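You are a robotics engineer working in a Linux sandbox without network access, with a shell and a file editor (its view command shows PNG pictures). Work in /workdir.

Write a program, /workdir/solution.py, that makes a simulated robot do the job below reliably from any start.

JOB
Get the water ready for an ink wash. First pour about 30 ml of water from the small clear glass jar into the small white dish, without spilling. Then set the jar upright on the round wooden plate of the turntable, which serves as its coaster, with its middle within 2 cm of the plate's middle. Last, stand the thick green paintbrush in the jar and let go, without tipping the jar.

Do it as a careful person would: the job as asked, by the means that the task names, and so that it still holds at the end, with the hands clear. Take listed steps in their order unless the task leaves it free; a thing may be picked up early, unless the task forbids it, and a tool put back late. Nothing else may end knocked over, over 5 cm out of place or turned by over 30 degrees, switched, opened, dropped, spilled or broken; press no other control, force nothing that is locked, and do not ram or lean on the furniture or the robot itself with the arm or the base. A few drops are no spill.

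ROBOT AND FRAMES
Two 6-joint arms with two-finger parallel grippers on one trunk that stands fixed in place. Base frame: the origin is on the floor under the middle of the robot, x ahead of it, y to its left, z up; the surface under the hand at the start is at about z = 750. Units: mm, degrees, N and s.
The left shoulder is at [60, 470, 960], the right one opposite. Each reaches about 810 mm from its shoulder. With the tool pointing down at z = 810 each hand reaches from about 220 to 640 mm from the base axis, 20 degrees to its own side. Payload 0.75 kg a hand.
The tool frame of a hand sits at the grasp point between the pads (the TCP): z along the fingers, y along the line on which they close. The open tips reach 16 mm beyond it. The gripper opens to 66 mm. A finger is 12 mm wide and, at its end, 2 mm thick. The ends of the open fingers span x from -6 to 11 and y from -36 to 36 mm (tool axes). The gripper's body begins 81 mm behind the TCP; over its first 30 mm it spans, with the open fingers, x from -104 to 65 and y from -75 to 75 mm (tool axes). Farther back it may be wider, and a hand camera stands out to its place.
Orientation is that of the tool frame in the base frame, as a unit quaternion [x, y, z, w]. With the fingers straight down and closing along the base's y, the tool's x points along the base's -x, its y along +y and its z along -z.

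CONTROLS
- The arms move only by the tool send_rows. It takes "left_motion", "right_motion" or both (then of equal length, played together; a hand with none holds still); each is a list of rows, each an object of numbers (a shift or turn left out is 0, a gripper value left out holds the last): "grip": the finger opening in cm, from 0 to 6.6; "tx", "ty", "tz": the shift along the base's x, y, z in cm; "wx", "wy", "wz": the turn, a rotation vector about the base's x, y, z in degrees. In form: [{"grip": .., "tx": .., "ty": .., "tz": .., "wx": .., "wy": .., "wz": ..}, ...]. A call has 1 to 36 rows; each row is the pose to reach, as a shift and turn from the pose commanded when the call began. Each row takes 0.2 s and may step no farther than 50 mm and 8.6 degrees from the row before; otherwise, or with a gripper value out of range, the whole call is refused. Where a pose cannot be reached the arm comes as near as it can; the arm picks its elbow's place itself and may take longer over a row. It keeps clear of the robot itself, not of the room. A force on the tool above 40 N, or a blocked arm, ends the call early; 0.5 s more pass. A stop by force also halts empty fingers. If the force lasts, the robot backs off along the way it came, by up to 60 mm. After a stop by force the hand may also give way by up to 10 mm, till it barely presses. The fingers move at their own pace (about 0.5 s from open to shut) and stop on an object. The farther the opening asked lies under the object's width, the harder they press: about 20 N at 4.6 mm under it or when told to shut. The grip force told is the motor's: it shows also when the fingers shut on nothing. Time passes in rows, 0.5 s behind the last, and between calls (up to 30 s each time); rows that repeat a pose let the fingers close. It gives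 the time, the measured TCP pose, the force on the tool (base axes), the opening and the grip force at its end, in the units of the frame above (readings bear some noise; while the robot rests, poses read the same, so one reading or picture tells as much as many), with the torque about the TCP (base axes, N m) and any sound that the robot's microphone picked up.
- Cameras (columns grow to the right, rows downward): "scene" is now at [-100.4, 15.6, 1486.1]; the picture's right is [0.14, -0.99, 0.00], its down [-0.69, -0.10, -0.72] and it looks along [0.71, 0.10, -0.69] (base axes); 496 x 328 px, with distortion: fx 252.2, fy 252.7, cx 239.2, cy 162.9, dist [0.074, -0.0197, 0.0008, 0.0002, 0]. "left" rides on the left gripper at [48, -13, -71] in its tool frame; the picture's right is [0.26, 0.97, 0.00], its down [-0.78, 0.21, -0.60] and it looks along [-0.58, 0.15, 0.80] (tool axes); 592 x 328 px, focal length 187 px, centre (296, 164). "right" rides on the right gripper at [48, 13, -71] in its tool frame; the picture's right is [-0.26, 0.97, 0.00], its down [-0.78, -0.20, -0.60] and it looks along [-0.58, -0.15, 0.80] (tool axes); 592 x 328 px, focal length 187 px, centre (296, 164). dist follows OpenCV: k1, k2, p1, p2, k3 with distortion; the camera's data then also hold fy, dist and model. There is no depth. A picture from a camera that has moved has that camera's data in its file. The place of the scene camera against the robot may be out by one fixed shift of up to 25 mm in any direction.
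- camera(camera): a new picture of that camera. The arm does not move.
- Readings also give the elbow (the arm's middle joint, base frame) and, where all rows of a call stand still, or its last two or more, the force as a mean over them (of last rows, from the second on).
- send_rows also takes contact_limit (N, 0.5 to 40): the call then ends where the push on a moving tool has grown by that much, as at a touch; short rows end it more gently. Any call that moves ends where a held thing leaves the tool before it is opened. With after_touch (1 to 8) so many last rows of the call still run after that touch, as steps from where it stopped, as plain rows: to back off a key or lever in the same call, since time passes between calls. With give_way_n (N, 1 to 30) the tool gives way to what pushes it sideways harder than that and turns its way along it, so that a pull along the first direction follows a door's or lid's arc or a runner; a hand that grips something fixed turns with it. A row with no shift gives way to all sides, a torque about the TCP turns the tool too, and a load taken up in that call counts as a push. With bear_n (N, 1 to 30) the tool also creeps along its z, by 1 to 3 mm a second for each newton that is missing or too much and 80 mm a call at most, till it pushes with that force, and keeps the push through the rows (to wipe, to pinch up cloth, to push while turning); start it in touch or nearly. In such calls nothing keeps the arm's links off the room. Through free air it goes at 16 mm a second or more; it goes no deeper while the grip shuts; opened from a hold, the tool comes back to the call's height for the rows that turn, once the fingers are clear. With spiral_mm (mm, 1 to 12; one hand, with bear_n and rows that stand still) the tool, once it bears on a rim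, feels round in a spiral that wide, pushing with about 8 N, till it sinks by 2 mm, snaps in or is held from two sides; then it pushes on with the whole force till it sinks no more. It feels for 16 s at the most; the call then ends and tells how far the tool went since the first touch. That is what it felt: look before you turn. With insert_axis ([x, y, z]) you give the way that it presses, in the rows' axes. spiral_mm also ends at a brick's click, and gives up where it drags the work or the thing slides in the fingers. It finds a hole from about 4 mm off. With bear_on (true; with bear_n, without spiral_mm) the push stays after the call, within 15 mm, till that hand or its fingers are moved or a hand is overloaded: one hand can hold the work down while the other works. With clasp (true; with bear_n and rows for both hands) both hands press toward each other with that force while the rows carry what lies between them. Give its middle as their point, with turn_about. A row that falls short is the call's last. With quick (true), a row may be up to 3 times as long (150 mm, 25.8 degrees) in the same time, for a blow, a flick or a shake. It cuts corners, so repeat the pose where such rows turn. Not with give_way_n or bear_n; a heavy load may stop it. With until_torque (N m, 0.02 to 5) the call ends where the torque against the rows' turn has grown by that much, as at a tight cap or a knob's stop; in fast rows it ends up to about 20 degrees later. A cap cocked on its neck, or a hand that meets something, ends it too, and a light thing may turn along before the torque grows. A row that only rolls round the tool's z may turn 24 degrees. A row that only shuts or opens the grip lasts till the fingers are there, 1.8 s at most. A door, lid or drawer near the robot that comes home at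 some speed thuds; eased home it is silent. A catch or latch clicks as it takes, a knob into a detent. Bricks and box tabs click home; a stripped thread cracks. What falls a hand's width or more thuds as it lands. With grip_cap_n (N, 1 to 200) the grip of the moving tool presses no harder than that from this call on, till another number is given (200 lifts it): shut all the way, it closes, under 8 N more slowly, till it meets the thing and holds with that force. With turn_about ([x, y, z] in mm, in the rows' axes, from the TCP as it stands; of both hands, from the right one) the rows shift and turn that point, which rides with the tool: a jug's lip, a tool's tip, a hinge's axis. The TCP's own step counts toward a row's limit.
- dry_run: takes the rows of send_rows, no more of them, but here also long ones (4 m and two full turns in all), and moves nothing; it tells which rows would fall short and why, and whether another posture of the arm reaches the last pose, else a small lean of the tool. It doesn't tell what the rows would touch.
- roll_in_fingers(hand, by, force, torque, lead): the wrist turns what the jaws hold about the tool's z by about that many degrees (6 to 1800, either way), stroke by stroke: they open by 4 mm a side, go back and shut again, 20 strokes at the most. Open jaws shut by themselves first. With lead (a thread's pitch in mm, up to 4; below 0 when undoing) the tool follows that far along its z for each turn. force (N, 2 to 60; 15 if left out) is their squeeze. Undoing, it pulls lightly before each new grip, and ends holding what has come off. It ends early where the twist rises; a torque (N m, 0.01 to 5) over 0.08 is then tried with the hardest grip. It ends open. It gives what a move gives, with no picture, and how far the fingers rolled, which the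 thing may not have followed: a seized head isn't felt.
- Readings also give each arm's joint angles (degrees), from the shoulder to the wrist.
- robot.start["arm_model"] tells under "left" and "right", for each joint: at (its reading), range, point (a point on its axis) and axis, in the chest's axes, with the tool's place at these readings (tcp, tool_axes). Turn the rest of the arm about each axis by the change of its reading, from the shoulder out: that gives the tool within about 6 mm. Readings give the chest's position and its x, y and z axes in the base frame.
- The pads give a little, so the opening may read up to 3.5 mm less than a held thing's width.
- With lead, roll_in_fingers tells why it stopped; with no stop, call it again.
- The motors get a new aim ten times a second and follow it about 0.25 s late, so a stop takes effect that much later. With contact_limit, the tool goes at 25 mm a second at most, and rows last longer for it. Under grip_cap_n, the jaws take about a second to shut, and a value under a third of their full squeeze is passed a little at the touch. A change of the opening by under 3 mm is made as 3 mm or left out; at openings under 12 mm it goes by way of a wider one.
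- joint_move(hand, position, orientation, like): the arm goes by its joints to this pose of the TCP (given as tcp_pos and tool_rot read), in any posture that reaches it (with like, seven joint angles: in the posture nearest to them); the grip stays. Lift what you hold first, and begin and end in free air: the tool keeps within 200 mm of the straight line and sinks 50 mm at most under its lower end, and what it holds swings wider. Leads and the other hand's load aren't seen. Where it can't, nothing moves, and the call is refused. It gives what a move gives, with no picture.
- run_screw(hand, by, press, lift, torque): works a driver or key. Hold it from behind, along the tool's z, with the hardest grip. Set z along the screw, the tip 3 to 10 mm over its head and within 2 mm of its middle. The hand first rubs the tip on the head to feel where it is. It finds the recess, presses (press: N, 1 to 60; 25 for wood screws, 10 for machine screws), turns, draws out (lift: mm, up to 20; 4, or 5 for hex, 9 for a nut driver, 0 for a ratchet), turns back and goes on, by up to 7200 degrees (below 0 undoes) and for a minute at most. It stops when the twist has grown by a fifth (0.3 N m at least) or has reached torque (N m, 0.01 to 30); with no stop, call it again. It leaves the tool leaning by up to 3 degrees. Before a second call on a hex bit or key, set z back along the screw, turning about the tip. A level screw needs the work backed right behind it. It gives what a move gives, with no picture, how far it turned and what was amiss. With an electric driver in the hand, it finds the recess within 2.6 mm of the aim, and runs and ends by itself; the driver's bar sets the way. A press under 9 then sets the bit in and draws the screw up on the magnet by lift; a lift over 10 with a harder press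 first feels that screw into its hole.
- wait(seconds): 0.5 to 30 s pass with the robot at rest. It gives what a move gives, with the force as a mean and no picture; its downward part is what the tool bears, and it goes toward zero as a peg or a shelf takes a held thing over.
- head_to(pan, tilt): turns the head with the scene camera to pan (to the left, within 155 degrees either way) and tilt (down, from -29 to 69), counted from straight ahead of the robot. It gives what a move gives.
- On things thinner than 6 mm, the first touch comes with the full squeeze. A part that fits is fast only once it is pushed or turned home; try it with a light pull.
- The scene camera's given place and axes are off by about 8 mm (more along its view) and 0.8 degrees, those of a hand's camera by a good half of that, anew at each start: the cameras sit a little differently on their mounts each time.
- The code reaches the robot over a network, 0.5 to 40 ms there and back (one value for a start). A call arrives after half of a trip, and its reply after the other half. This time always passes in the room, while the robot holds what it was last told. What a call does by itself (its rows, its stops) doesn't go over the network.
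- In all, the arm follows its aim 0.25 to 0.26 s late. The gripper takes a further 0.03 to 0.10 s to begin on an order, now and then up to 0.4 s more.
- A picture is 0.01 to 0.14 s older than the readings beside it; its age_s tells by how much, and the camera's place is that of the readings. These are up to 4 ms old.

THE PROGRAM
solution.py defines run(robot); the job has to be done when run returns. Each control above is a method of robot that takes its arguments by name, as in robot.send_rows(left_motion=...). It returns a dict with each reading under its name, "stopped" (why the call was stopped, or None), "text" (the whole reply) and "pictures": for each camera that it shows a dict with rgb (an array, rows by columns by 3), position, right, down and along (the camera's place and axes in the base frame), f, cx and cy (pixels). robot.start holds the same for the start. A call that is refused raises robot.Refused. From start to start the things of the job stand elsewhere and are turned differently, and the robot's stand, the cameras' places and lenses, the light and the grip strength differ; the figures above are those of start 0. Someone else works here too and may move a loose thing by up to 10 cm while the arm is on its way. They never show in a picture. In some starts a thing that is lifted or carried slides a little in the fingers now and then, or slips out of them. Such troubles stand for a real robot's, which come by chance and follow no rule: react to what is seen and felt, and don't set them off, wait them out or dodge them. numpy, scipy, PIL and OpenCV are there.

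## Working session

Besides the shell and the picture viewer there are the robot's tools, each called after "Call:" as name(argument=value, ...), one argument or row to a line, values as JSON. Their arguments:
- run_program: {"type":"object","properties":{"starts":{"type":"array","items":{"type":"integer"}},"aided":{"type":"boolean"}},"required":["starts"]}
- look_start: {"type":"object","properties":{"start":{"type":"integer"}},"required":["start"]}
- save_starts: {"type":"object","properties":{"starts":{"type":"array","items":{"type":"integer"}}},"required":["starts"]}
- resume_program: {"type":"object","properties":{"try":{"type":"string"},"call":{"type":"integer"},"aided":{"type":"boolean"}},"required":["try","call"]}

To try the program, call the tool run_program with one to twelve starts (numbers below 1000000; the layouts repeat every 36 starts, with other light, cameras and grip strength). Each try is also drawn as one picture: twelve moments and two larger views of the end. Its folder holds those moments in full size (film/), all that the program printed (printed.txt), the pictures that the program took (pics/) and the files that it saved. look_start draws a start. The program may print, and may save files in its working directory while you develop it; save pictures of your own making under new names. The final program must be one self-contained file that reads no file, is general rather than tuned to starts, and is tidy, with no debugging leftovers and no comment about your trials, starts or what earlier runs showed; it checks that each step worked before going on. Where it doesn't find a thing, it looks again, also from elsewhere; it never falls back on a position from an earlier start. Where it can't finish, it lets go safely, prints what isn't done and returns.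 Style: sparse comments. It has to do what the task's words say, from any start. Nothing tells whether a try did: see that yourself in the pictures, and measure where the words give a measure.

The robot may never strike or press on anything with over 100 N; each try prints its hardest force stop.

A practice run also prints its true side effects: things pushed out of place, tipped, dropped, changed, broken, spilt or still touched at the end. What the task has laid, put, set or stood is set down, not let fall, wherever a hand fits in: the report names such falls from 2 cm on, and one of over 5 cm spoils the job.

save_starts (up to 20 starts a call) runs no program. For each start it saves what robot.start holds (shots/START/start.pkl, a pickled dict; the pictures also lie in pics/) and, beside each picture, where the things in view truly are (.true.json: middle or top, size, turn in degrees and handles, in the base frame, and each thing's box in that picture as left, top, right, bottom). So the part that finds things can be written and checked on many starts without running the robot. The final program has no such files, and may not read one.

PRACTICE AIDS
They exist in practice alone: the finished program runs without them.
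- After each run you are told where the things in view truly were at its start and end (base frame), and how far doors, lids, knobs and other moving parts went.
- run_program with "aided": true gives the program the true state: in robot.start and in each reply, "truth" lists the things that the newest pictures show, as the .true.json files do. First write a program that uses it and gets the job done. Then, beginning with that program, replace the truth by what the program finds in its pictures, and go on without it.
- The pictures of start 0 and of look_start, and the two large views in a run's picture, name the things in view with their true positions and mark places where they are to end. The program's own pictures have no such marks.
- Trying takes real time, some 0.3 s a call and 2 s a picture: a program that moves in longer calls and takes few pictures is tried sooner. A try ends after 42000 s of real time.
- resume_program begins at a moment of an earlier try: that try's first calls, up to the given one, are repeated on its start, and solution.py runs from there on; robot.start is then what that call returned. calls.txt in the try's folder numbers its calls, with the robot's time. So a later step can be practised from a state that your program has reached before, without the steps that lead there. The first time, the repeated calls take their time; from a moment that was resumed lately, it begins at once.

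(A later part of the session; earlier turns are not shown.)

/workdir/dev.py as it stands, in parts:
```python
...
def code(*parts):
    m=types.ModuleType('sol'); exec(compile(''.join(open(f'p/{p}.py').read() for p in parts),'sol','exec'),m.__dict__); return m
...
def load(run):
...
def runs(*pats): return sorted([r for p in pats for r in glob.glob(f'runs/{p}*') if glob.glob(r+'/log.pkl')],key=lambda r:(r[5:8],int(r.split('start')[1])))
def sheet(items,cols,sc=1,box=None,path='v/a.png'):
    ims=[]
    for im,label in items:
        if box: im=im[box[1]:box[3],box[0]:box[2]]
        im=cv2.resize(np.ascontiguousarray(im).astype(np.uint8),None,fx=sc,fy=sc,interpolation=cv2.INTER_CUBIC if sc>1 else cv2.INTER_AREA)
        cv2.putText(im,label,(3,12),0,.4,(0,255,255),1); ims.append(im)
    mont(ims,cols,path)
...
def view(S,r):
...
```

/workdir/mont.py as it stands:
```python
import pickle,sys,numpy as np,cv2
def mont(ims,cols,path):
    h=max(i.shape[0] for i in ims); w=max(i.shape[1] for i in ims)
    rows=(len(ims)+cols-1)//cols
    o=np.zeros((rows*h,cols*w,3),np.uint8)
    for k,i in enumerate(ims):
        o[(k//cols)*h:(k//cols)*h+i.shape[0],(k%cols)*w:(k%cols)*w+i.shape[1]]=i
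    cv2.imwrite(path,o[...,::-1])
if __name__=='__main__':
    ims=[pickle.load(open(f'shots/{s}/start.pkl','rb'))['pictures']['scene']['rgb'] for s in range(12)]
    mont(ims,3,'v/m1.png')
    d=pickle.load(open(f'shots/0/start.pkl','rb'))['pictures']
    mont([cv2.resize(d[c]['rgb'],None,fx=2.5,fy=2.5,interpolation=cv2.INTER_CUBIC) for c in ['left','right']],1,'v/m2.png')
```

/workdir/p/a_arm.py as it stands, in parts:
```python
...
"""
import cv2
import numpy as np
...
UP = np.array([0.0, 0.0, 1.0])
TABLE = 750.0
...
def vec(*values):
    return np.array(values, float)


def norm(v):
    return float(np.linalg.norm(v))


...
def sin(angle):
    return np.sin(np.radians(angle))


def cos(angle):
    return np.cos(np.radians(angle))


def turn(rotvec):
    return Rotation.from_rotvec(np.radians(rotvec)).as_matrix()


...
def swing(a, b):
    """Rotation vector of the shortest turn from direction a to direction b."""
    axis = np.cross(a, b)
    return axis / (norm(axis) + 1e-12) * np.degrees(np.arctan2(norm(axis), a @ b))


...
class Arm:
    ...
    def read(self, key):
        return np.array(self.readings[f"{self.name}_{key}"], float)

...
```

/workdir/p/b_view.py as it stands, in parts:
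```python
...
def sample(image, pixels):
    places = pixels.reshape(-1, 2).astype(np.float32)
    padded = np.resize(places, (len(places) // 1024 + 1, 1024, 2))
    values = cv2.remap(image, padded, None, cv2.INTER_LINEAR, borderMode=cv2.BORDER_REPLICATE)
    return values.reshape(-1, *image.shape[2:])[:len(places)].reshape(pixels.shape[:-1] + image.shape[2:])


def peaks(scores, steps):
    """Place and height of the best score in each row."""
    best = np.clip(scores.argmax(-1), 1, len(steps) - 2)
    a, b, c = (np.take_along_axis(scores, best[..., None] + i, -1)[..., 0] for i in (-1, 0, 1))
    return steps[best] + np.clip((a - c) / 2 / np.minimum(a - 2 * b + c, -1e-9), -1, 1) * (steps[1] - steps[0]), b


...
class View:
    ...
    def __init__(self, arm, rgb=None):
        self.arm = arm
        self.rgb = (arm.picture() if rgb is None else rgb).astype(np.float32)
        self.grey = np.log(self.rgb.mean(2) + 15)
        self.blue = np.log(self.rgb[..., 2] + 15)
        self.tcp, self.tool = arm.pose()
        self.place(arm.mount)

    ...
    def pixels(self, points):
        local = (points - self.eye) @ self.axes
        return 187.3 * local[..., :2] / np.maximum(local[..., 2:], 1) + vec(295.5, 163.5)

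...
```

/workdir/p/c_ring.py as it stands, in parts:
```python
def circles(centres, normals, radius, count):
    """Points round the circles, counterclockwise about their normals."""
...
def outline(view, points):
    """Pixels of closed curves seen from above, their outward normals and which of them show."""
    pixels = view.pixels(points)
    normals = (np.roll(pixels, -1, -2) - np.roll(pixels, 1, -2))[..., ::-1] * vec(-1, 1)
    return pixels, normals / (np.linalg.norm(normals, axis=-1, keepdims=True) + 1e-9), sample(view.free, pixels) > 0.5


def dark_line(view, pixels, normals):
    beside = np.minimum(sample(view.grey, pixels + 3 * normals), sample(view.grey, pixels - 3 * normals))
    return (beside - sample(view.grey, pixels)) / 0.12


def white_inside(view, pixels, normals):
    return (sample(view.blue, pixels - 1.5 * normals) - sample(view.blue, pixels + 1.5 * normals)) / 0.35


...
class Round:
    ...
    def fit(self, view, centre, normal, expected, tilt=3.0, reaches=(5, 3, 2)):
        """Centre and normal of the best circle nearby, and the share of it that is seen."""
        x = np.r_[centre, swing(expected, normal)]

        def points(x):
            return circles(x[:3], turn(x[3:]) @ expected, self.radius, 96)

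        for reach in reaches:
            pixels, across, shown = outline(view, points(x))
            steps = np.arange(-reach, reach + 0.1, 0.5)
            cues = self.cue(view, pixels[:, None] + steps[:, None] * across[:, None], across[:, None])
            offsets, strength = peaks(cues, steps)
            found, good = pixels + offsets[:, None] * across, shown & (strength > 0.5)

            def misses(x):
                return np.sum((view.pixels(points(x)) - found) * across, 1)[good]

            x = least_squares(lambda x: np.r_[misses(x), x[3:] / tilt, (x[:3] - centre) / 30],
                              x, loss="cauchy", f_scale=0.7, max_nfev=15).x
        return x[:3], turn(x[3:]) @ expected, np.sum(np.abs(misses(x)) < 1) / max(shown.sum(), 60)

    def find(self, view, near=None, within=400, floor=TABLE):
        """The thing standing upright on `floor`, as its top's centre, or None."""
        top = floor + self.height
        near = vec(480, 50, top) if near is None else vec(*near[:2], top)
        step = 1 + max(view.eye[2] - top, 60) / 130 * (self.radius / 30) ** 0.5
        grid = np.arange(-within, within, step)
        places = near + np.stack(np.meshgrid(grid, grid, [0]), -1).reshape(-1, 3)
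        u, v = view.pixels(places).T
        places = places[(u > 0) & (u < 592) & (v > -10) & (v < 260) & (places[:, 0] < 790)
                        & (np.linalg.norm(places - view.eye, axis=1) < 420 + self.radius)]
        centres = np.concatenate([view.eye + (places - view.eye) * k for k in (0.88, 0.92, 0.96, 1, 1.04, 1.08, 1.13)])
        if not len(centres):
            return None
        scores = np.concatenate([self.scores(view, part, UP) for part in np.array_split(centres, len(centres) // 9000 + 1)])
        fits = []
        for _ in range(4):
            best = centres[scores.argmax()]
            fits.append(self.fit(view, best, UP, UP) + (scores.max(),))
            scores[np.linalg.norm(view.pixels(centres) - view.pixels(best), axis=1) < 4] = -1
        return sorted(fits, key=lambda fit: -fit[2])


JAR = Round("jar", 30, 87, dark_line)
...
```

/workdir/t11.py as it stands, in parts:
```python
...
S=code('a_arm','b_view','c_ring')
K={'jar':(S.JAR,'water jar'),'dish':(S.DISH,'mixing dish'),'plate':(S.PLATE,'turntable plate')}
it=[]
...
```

View /workdir/v/a.png

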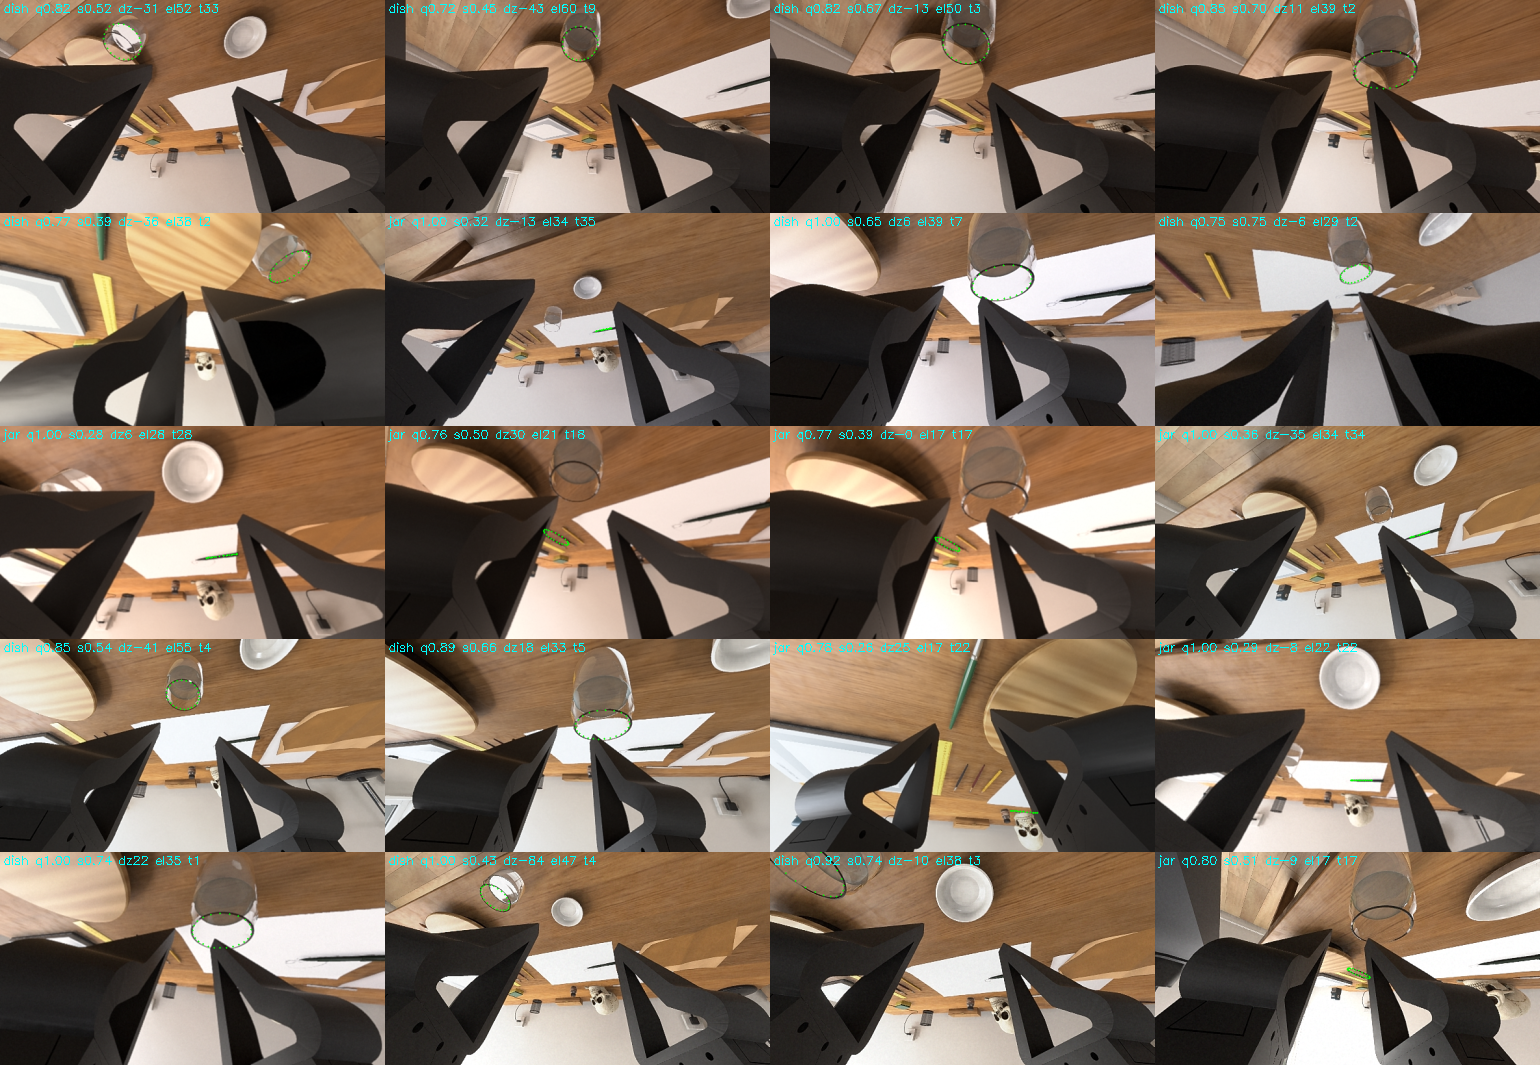

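```bash
cd /workdir && python3 - <<'EOF'
s=open('p/c_ring.py').read()
s=s.replace('''    return (sample(view.blue, pixels - 1.5 * normals) - sample(view.blue, pixels + 1.5 * normals)) / 0.35
''','''    inside, outside, beyond = (sample(view.blue, pixels + step * normals) for step in (-1.5, 1.5, 6))
    white = sample(view.tint, pixels - 3 * normals) > -0.25
    return np.minimum(inside - outside, 2 * (inside - beyond)) * white / 0.35
''')
s=s.replace('''            x = least_squares(lambda x: np.r_[misses(x), x[3:] / tilt, (x[:3] - centre) / 30],
                              x, loss="cauchy", f_scale=0.7, max_nfev=15).x
''','''            x = least_squares(lambda x: np.r_[softened(misses(x)), x[3:] / tilt, (x[:3] - centre) / 30], x, max_nfev=15).x
''')
s=s.replace('''def dark_line(''','''def softened(misses):
    return np.sign(misses) * np.sqrt(np.log1p((misses / 0.7) ** 2))


def dark_line(''')
s=s.replace('''        places = places[(u > 0) & (u < 592) & (v > -10) & (v < 260) & (places[:, 0] < 790)
                        & (np.linalg.norm(places - view.eye, axis=1) < 420 + self.radius)]''','''        reach = min(420 + self.radius, (view.eye[2] - top) / sin(20))
        places = places[(u > 0) & (u < 592) & (v > -10) & (v < 260) & (places[:, 0] < 790)
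                        & (np.linalg.norm(places - view.eye, axis=1) < reach)]''')
s=s.replace("return sorted(fits, key=lambda fit: -fit[2])","return sorted([f for f in fits if f[1][2]>cos(9) and abs(f[0][2]-top)<40], key=lambda fit: -fit[2])")
open('p/c_ring.py','w').write(s)
s=open('p/b_view.py').read()
s=s.replace("        self.tcp, self.tool","        self.tint = self.blue - np.log(self.rgb[..., 0] + 15)\n        self.tcp, self.tool")
open('p/b_view.py','w').write(s)
EOF
cat > t12.py <<'EOF'
from dev import *
S=code('a_arm','b_view','c_ring')
K={'jar':(S.JAR,'water jar'),'dish':(S.DISH,'mixing dish'),'plate':(S.PLATE,'turntable plate')}
G={k:[] for k in K};B={k:[] for k in K}
for run in runs(*sys.argv[1:]):
    R=load(run); T=R[-1].T
    for r in R:
        v=view(S,r)
        for n,kind in K.items():
            c=np.r_[T[kind[1]]['centre'][:2],750+kind[0].height]; F=kind[0].find(v) or []
            vis=S.outline(v,S.circles(c,S.UP,kind[0].radius,32))[2].mean()
            g=[f for f in F if np.linalg.norm(f[0]-c)<50]; b=[f for f in F if np.linalg.norm(f[0]-c)>=50]
            if vis>.65: G[n].append(g[0][2] if g else 0)
            if b: B[n].append(b[0][2])
for n in K: print(n,'good',np.round(sorted(G[n]),2)[:16].tolist(),len(G[n]),'bad',np.round(sorted(B[n]),2)[::-1][:8].tolist())
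EOF
python3 t12.py 011; rm -f v/a.png; python3 -c "
from dev import *
S=code('a_arm','b_view','c_ring')
it=[]
for run in runs('011'):
  R=load(run)
  for k in (4,6):
    v=view(S,R[k]); c=S.JAR.find(v)[0][0]; u=v.pixels(c-S.UP*25); h=42 if k==4 else 70
    M=np.array([[1,0,h-u[0]],[0,1,h-u[1]]])*(130/h)
    im=cv2.warpAffine(R[k].rgb,M,(260,260),flags=cv2.INTER_CUBIC); t=cv2.warpAffine(v.tint,M,(260,260),flags=cv2.INTER_CUBIC)
    it+=[(im,R[k].name),(np.repeat(np.clip((t+.9)*220,0,255)[...,None],3,2),'')]
sheet(it,6,1)"
```

```text
jar good [0.0, 0.34, 0.41, 0.65, 0.72, 0.75, 0.76, 0.79, 0.82, 0.84, 0.85, 0.86, 0.86, 0.86, 0.86, 0.88] 39 bad [0.68, 0.62, 0.61, 0.6, 0.6, 0.59, 0.59, 0.58]
dish good [0.0, 0.0, 0.93, 0.96, 0.97, 0.98, 0.98, 0.99, 1.0, 1.0, 1.0, 1.0, 1.0, 1.0, 1.0, 1.0] 24 bad [0.57, 0.53, 0.51, 0.48, 0.45, 0.43, 0.43, 0.41]
plate good [0.7, 0.72, 0.72, 0.77, 0.78, 0.81, 0.82, 0.83, 0.84, 0.85, 0.85, 0.88, 0.88, 0.9, 0.94, 0.95] 17 bad [0.57, 0.57, 0.57, 0.55, 0.55, 0.55, 0.52, 0.48]
```

View /workdir/v/a.png

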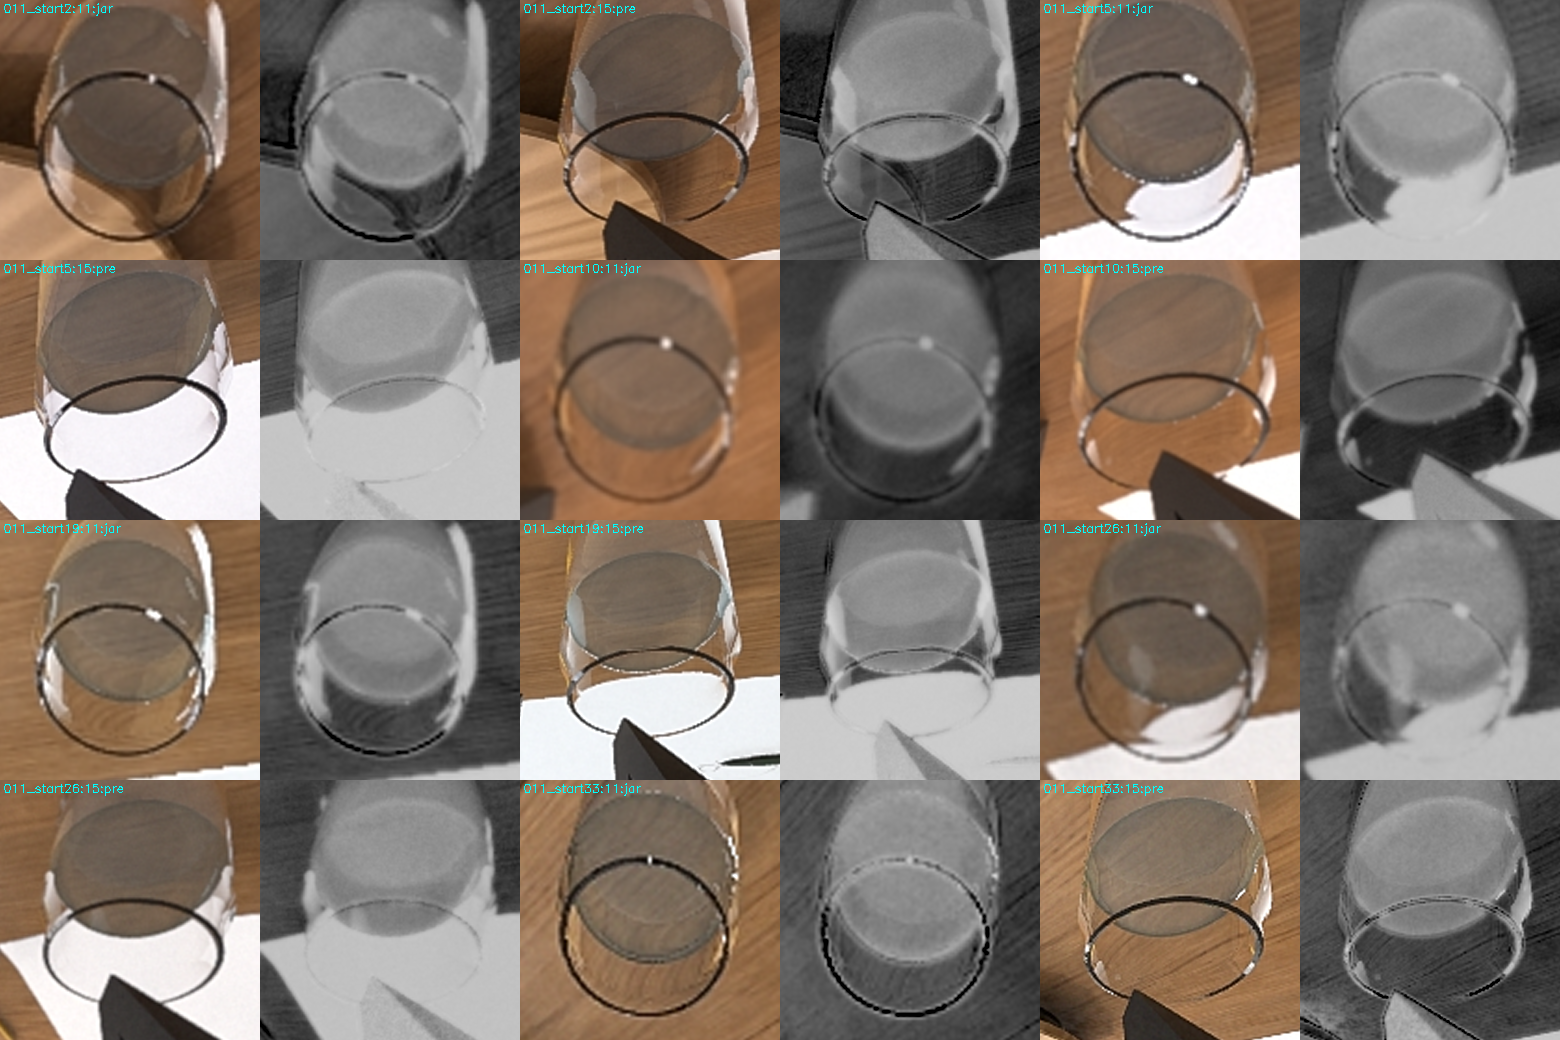

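```bash
cd /workdir && cat > p/c_ring.py <<'EOF'

def circles(centres, normals, radius, count):
    """Points round the circles, counterclockwise about their normals."""
    u = np.cross(normals, vec(0.6, 0.8, 0))
    u /= np.linalg.norm(u, axis=-1, keepdims=True)
    angles = np.arange(count)[:, None] * 360 / count
    spokes = cos(angles) * u[..., None, :] + sin(angles) * np.cross(normals, u)[..., None, :]
    return centres[..., None, :] + np.asarray(radius)[..., None, None] * spokes


def outline(view, points):
    """Pixels of closed curves seen from above, their outward normals and which of them show."""
    pixels = view.pixels(points)
    normals = (np.roll(pixels, -1, -2) - np.roll(pixels, 1, -2))[..., ::-1] * vec(-1, 1)
    return pixels, normals / (np.linalg.norm(normals, axis=-1, keepdims=True) + 1e-9), sample(view.free, pixels) > 0.5


def scores(view, cue, points):
    pixels, normals, shown = outline(view, points)
    total = np.sum(np.clip(cue(view, pixels, normals), -0.3, 1) * shown, -1)
    return total / np.maximum(shown.sum(-1), 0.6 * points.shape[-2])


def trace(view, cue, points, reach):
    """Find a curve near these points. Gives its misses for other points, and how many could show."""
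    pixels, normals, shown = outline(view, points)
    steps = np.arange(-reach, reach + 0.1, 0.5)
    offsets, strength = peaks(cue(view, pixels[:, None] + steps[:, None] * normals[:, None], normals[:, None]), steps)
    found, good = pixels + offsets[:, None] * normals, shown & (strength > 0.5)
    return lambda others: np.sum((view.pixels(others) - found) * normals, 1)[good], max(shown.sum(), 0.6 * len(points))


def softened(misses):
    return np.sign(misses) * np.sqrt(np.log1p((misses / 0.7) ** 2))


def dark_line(view, pixels, normals):
    beside = np.minimum(sample(view.grey, pixels + 3 * normals), sample(view.grey, pixels - 3 * normals))
    return (beside - sample(view.grey, pixels)) / 0.12


def white_inside(view, pixels, normals):
    inside, outside, beyond = (sample(view.blue, pixels + step * normals) for step in (-1.5, 1.5, 6))
    white = sample(view.tint, pixels - 3 * normals) > -0.25
    return np.minimum(inside - outside, 2 * (inside - beyond)) * white / 0.35


def light_inside(view, pixels, normals):
    return (sample(view.grey, pixels - 2 * normals) - sample(view.grey, pixels + 2 * normals)) / 0.1


def darker_red_inside(view, pixels, normals):
    inner, inside, outside = (sample(view.red, pixels + step * normals) for step in (-5, -1.25, 1.25))
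    return np.minimum(outside - inside, 2 * (outside - inner)) / 0.08


Sight = namedtuple("Sight", "centre normal seen depth wet")


class Round:
    """A kind of thing that is known by the circle at its top, and by the edge of the water in it."""

    def __init__(self, name, radius, height, cue, water_cue=None, bore=None):
        self.name, self.radius, self.height, self.cue = name, radius, height, cue
        self.water_cue, self.bore = water_cue, bore

    def water(self, centre, normal, depth, count=96):
        return circles(centre - np.multiply.outer(depth, normal), normal, np.interp(depth, *self.bore), count)

    def fit(self, view, centre, normal, expected=UP, tilt=3.0, depth=None):
        cues = [self.cue] if depth is None else [self.cue, self.water_cue]

        def curves(x):
            normal = turn(x[3:6]) @ expected
            return [circles(x[:3], normal, self.radius, 96)] + [self.water(x[:3], normal, d) for d in x[6:]]

        x = np.r_[centre, swing(expected, normal), [] if depth is None else depth]
        for reach in (5, 3, 2) if depth is None else (3, 2):
            traces = [trace(view, cue, points, reach) for cue, points in zip(cues, curves(x))]

            def misses(x):
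                return [miss(points) for (miss, _), points in zip(traces, curves(x))]

            x = least_squares(lambda x: np.r_[softened(np.concatenate(misses(x))), x[3:6] / tilt, (x[:3] - centre) / 30],
                              x, max_nfev=15).x
        seen = [np.sum(np.abs(miss) < 1) / count for miss, (_, count) in zip(misses(x), traces)]
        return Sight(x[:3], turn(x[3:6]) @ expected, seen[0], *((x[6], seen[1]) if len(cues) > 1 else (None, 0)))

    def gauge(self, view, sight):
        """The sight with the water's depth below the rim."""
        depths = np.arange(self.bore[0][0], self.bore[0][-1], 0.5)
        best = scores(view, self.water_cue, self.water(sight.centre, sight.normal, depths, 64)).argmax()
        return self.fit(view, sight.centre, sight.normal, depth=depths[best])

    def find(self, view, near=None, within=400, floor=TABLE):
        """The best sight of the thing standing upright on `floor`, or None."""
        top = floor + self.height
        near = vec(480, 50, top) if near is None else vec(*near[:2], top)
        grid = np.arange(-within, within, 1 + max(view.eye[2] - top, 60) / 130 * (self.radius / 30) ** 0.5)
        places = near + np.stack(np.meshgrid(grid, grid, [0]), -1).reshape(-1, 3)
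        u, v = view.pixels(places).T
        reach = min(420 + self.radius, (view.eye[2] - top) / sin(20))
        places = places[(u > 0) & (u < 592) & (v > -10) & (v < 260) & (places[:, 0] < 790)
                        & (np.linalg.norm(places - view.eye, axis=1) < reach)]
        if not len(places):
            return None
        layers = [view.eye + (places - view.eye) * scale for scale in (0.88, 0.92, 0.96, 1, 1.04, 1.08, 1.13)]
        merit = np.concatenate([scores(view, self.cue, circles(layer, UP, self.radius, 32)) for layer in layers])
        centres, sights = np.concatenate(layers), []
        for _ in range(4):
            best = centres[merit.argmax()]
            merit[np.linalg.norm(view.pixels(centres) - view.pixels(best), axis=1) < 4] = -1
            sights.append(self.fit(view, best, UP))
        sights = [s for s in sights if s.normal[2] > cos(9) and abs(s.centre[2] - top) < 40 and s.seen > 0.62]
        return max(sights, key=lambda s: s.seen, default=None)


JAR = Round("jar", 30, 87, dark_line, darker_red_inside, ([14, 72], [32, 32]))
DISH = Round("dish", 44.5, 27, white_inside)
PLATE = Round("plate", 108, 44, light_inside)
EOF
sed -i 's/^import cv2/from collections import namedtuple\n\nimport cv2/' p/a_arm.py
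sed -i 's/        self.tint = self.blue - np.log(self.rgb\[..., 0\] + 15)/        self.red = np.log(self.rgb[..., 0] + 15)\n        self.tint = self.blue - self.red/' p/b_view.py
cat > t13.py <<'EOF'
from dev import *
S=code('a_arm','b_view','c_ring')
D=[]
for run in runs('011'):
    R=load(run); T=R[-1].T; c=np.r_[T['water jar']['centre'][:2],837]
    D.append([(v,S.JAR.find(v,c,50)) for v in (view(S,R[k]) for k in (4,5,6,13))])
for rb in (31,32,33):
  S.JAR.bore=([14,72],[rb,rb]); print(rb)
  for d in D:
    o=''
    for v,s in d:
        if s is None: o+='   -- |'; continue
        g=S.JAR.gauge(v,s); o+=f" {g.depth:.1f} w{g.wet:.2f} s{g.seen:.2f} t{S.swing(S.UP,s.normal)[:2]}{S.swing(S.UP,g.normal)[:2]} |"
    print(o)
EOF
python3 t13.py
```

```text
31
 39.1 w0.52 s0.80 t[1.  0.7][2.8 3.9] | 66.6 w0.39 s0.88 t[1.2 0.9][1.9 1.4] | 66.9 w0.34 s0.90 t[1.3 0.8][0.4 0.2] | 32.7 w0.45 s0.77 t[-0.4  0.7][-2.4  0.5] |
 34.9 w0.53 s0.92 t[-4.   4.2][-4.9  5.6] | 36.8 w0.56 s0.94 t[-4.7  3.7][-4.6  4.5] | 37.7 w0.42 s0.99 t[-4.3  4.2][-4.2  4.4] | 37.9 w0.76 s0.66 t[-1.9 -5.3][-3.8 -3.8] |
 32.9 w0.48 s0.91 t[-3.5 -0.1][-2.7  1.4] | 33.9 w0.53 s0.87 t[-3.2  0.4][-2.8  1.9] | 36.0 w0.51 s0.83 t[-4.1  0.5][-4.1  1. ] | 35.6 w0.35 s1.00 t[-0.4  0.3][-1.   0.8] |
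 71.1 w0.47 s0.90 t[-4.2  0. ][-3.  -1.1] | 71.7 w0.38 s0.97 t[-4.5 -0.4][-4.4 -0.5] | 34.5 w0.31 s0.93 t[-4.9  0.1][-4.7  0.2] | 39.2 w0.73 s0.75 t[-0.8  1.1][-0.6  0.7] |
 68.6 w0.44 s0.85 t[ 0.4 -1.8][ 1.3 -1.7] | 36.2 w0.46 s0.97 t[ 0.6 -1.6][ 0.5 -0.7] | 37.4 w0.44 s1.00 t[ 0.6 -1.3][ 0.8 -0.9] | 37.9 w0.64 s0.70 t[-2.1  0.7][-4.2  2.5] |
 32.5 w0.49 s1.00 t[-0.2  2.2][1.1 2.9] | 34.4 w0.58 s0.98 t[-0.1  3.1][0.3 3.5] | 36.0 w0.49 s0.89 t[0.  2.8][-0.3  3. ] | 34.4 w0.44 s0.98 t[4.2 0.3][3.  0.6] |
32
 35.4 w0.42 s0.78 t[1.  0.7][2.5 2.7] | 69.4 w0.39 s0.88 t[1.2 0.9][1.3 0.8] | 65.4 w0.43 s0.87 t[1.3 0.8][1.9 0.3] | 35.4 w0.58 s0.70 t[-0.4  0.7][-2.3  3.2] |
 36.1 w0.67 s0.78 t[-4.   4.2][-3.9  7.5] | 38.2 w0.60 s0.94 t[-4.7  3.7][-4.7  4.4] | 38.7 w0.47 s0.99 t[-4.3  4.2][-4.2  4.4] | 39.4 w0.71 s0.90 t[-1.9 -5.3][-2.7 -4.5] |
 33.7 w0.53 s0.88 t[-3.5 -0.1][-2.   2.7] | 36.3 w0.54 s0.86 t[-3.2  0.4][-3.4  1. ] | 37.8 w0.52 s0.83 t[-4.1  0.5][-4.3  0.4] | 37.3 w0.40 s0.98 t[-0.4  0.3][-0.6  1.4] |
 59.2 w0.36 s0.91 t[-4.2  0. ][-3.6  0. ] | 67.9 w0.41 s0.97 t[-4.5 -0.4][-4.9 -0.9] | 39.8 w0.56 s0.86 t[-4.9  0.1][-4.5  1.2] | 39.0 w0.80 s0.75 t[-0.8  1.1][-0.6  1.4] |
 35.1 w0.73 s0.61 t[ 0.4 -1.8][1.1 3. ] | 36.3 w0.83 s0.71 t[ 0.6 -1.6][1.6 1.1] | 38.6 w0.50 s0.97 t[ 0.6 -1.3][ 0.7 -0.9] | 39.4 w0.68 s0.98 t[-2.1  0.7][-2.9  1.3] |
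 34.1 w0.56 s0.98 t[-0.2  2.2][1.6 3.7] | 36.0 w0.52 s0.98 t[-0.1  3.1][0.2 3.2] | 37.5 w0.50 s0.92 t[0.  2.8][-0.5  2.6] | 36.8 w0.43 s0.99 t[4.2 0.3][3.2 0.7] |
33
 38.7 w0.58 s0.82 t[1.  0.7][1.6 1.4] | 37.5 w0.42 s0.88 t[1.2 0.9][1.5 1. ] | 38.9 w0.46 s0.86 t[1.3 0.8][1.6 1.1] | 37.6 w0.71 s0.75 t[-0.4  0.7][-1.7  0.9] |
 38.6 w0.77 s0.91 t[-4.   4.2][-4.5  5.7] | 39.8 w0.65 s0.94 t[-4.7  3.7][-4.9  4.4] | 40.1 w0.68 s0.99 t[-4.3  4.2][-4.2  4.3] | 39.8 w0.80 s0.90 t[-1.9 -5.3][-2.1 -5.1] |
 36.2 w0.76 s0.90 t[-3.5 -0.1][-2.8  2. ] | 37.2 w0.71 s0.81 t[-3.2  0.4][-3.3  1.6] | 39.3 w0.57 s0.84 t[-4.1  0.5][-3.7  0.5] | 37.3 w0.69 s0.91 t[-0.4  0.3][-0.9  2.8] |
 37.7 w0.77 s0.89 t[-4.2  0. ][-4.6  1.4] | 39.6 w0.71 s0.91 t[-4.5 -0.4][-4.8  0.5] | 40.3 w0.69 s0.95 t[-4.9  0.1][-4.7  0.4] | 39.3 w0.81 s0.75 t[-0.8  1.1][-0.7  1.7] |
 38.1 w0.78 s0.78 t[ 0.4 -1.8][0.7 1. ] | 38.6 w0.86 s0.97 t[ 0.6 -1.6][ 0.8 -0.2] | 40.5 w0.72 s1.00 t[ 0.6 -1.3][ 0.9 -1.4] | 39.8 w0.84 s0.98 t[-2.1  0.7][-2.2  1. ] |
 36.4 w0.84 s1.00 t[-0.2  2.2][0.8 3.5] | 37.7 w0.71 s0.97 t[-0.1  3.1][0.1 3.4] | 38.5 w0.58 s0.86 t[0.  2.8][0.1 2.9] | 37.6 w0.66 s0.99 t[4.2 0.3][2.6 1.6] |
```

```bash
cd /workdir && sed -i 's/for rb in (31,32,33)/for rb in (33.5,34,34.5,35)/; s/ t{S.swing(S.UP,s.normal)\[:2\]}{S.swing(S.UP,g.normal)\[:2\]}/ dt{S.swing(s.normal,g.normal)[:2]}/' t13.py && python3 t13.py; cat >> t13.py <<'EOF'
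S.JAR.bore=([14,72],[34,34]); it=[]
for d in D[1::2]:
  for v,s in d[:3]:
    g=S.JAR.gauge(v,s); u=v.pixels(g.centre-S.UP*25); h=np.ptp(v.pixels(S.circles(g.centre,S.UP,30,12))[:,0])*.85
    M=np.array([[1,0,h-u[0]],[0,1,h-u[1]]])*(200/h); im=cv2.warpAffine(v.rgb,M,(400,400),flags=cv2.INTER_CUBIC).clip(0,255)
    for p in np.r_[v.pixels(S.circles(g.centre,g.normal,30,36)),v.pixels(S.JAR.water(g.centre,g.normal,g.depth,36))]: cv2.circle(im,tuple(np.int32((M@np.r_[p,1]).round())),1,(0,255,0),-1)
    it.append((im,f'{g.depth:.1f}'))
sheet(it[:6],3)
EOF
rm -f v/a.png; python3 t13.py >/dev/null
```

```text
33.5
 39.9 w0.57 s0.82 dt[ 0.1 -0.1] | 38.4 w0.38 s0.86 dt[-0.1 -0.1] | 38.7 w0.53 s0.89 dt[0.1 0. ] | 39.0 w0.74 s0.78 dt[-0.7 -0.5] |
 40.2 w0.76 s0.92 dt[-0.9  0.5] | 40.5 w0.71 s0.95 dt[-0.2  0.6] | 40.5 w0.68 s0.99 dt[ 0.1 -0.1] | 40.0 w0.81 s0.90 dt[-0.1  0.1] |
 37.7 w0.77 s0.91 dt[0.2 1.3] | 38.6 w0.73 s0.85 dt[-0.6  0.5] | 39.7 w0.74 s0.84 dt[ 0.1 -0.5] | 38.3 w0.70 s0.97 dt[0.  1.9] |
 38.6 w0.78 s0.89 dt[-0.5  0.7] | 40.4 w0.75 s0.95 dt[-0.7  0.3] | 41.1 w0.71 s0.96 dt[ 0.1 -0.2] | 39.6 w0.81 s0.75 dt[0.2 0.6] |
 39.7 w0.78 s0.83 dt[-0.1  1.9] | 39.7 w0.89 s0.97 dt[-0.2  0.8] | 40.9 w0.69 s0.99 dt[ 0.2 -0.4] | 39.9 w0.81 s0.99 dt[0.  0.4] |
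 37.9 w0.85 s1.00 dt[0.3 0.4] | 38.4 w0.72 s1.00 dt[-0.1  0.1] | 38.6 w0.59 s0.88 dt[-0.2 -0. ] | 38.8 w0.64 s0.99 dt[-0.8  1. ] |
34
 41.6 w0.56 s0.80 dt[-0.6 -0.9] | 35.7 w0.37 s0.91 dt[ 0.1 -0.1] | 39.0 w0.57 s0.89 dt[-0.3 -0.3] | 40.7 w0.75 s0.79 dt[-0.  -1.2] |
 42.0 w0.75 s0.90 dt[-1.3 -0.4] | 41.8 w0.74 s0.97 dt[-0.4 -0. ] | 41.2 w0.62 s0.99 dt[-0.1 -0.5] | 40.2 w0.74 s0.90 dt[-0.  0.] |
 39.5 w0.80 s0.91 dt[-0.3  0.5] | 39.9 w0.74 s0.84 dt[-1.1 -0.3] | 40.7 w0.76 s0.83 dt[-0.1 -1. ] | 39.4 w0.70 s0.99 dt[0.5 1.4] |
 40.1 w0.78 s0.90 dt[-0.7 -0.3] | 41.3 w0.75 s0.95 dt[-1.  -0.2] | 41.7 w0.67 s0.88 dt[ 0.1 -0.7] | 39.7 w0.81 s0.75 dt[0.2 0.7] |
 41.7 w0.80 s0.84 dt[-0.6  0.9] | 40.9 w0.88 s0.98 dt[-0.5  0.2] | 41.7 w0.67 s0.97 dt[ 0.  -0.8] | 40.3 w0.79 s0.99 dt[0.2 0.3] |
 39.1 w0.82 s1.00 dt[-0.1 -0.1] | 39.6 w0.73 s0.96 dt[-0.7 -0.6] | 39.3 w0.60 s0.87 dt[-0.9 -0.2] | 40.0 w0.65 s0.99 dt[-0.1  0.7] |
34.5
 42.7 w0.57 s0.80 dt[-1.3 -1.5] | 37.4 w0.33 s0.91 dt[-0.7 -0.6] | 38.6 w0.53 s0.90 dt[-0.7 -0.4] | 43.0 w0.77 s0.78 dt[ 0.8 -2.1] |
 44.1 w0.73 s0.90 dt[-1.8 -1.3] | 43.2 w0.73 s0.98 dt[-0.7 -0.6] | 42.3 w0.54 s0.89 dt[-0.1 -1.1] | 40.6 w0.66 s0.90 dt[-0.1 -0.2] |
 41.5 w0.78 s0.91 dt[-1.  -0.3] | 41.7 w0.74 s0.81 dt[-1.7 -1.2] | 42.3 w0.70 s0.73 dt[-0.6 -1.8] | 40.8 w0.70 s1.00 dt[1.  0.9] |
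 41.9 w0.77 s0.89 dt[-1.1 -1.3] | 42.1 w0.61 s0.93 dt[-1.1 -0.9] | 40.0 w0.50 s0.88 dt[ 0.4 -0.8] | 39.4 w0.74 s0.65 dt[-0.   1.2] |
 43.8 w0.80 s0.86 dt[-1.1 -0.1] | 42.4 w0.80 s0.99 dt[-0.9 -0.5] | 42.8 w0.59 s0.91 dt[-0.1 -1.3] | 41.1 w0.75 s1.00 dt[ 0.6 -0. ] |
 41.6 w0.78 s0.99 dt[-1.  -1.1] | 40.8 w0.70 s0.92 dt[-1.1 -1.2] | 39.3 w0.57 s0.81 dt[-0.9 -0.1] | 41.1 w0.64 s0.98 dt[0.6 0.6] |
35
 42.6 w0.56 s0.77 dt[-1.8 -1.9] | 38.6 w0.38 s0.88 dt[-1.2 -1. ] | 39.0 w0.55 s0.82 dt[-1.2 -0.8] | 45.7 w0.76 s0.74 dt[ 1.7 -3. ] |
 46.7 w0.67 s0.88 dt[-2.1 -2.4] | 44.4 w0.68 s0.98 dt[-0.8 -0.9] | 42.6 w0.43 s0.99 dt[ 0.2 -0.8] | 41.4 w0.68 s0.75 dt[0.7 0.7] |
 44.1 w0.71 s0.89 dt[-1.6 -1.2] | 43.8 w0.75 s0.67 dt[-2.3 -2.3] | 43.6 w0.65 s0.65 dt[-0.9 -2.4] | 42.2 w0.62 s1.00 dt[1.7 0.3] |
 44.4 w0.79 s0.85 dt[-1.4 -2.6] | 43.6 w0.45 s0.84 dt[-1.1 -1.8] | 38.9 w0.59 s0.94 dt[-0.6 -0.8] | 39.2 w0.72 s0.54 dt[-0.2  1.6] |
 46.1 w0.74 s0.86 dt[-1.5 -0.9] | 44.2 w0.72 s0.96 dt[-1.4 -1.2] | 43.8 w0.56 s0.90 dt[ 0.  -1.6] | 42.3 w0.65 s0.99 dt[ 1.  -0.5] |
 44.3 w0.76 s0.97 dt[-1.9 -2. ] | 42.3 w0.67 s0.85 dt[-1.5 -1.8] | 35.7 w0.43 s0.84 dt[0.6 0.5] | 40.3 w0.62 s0.98 dt[0.9 1.6] |
```

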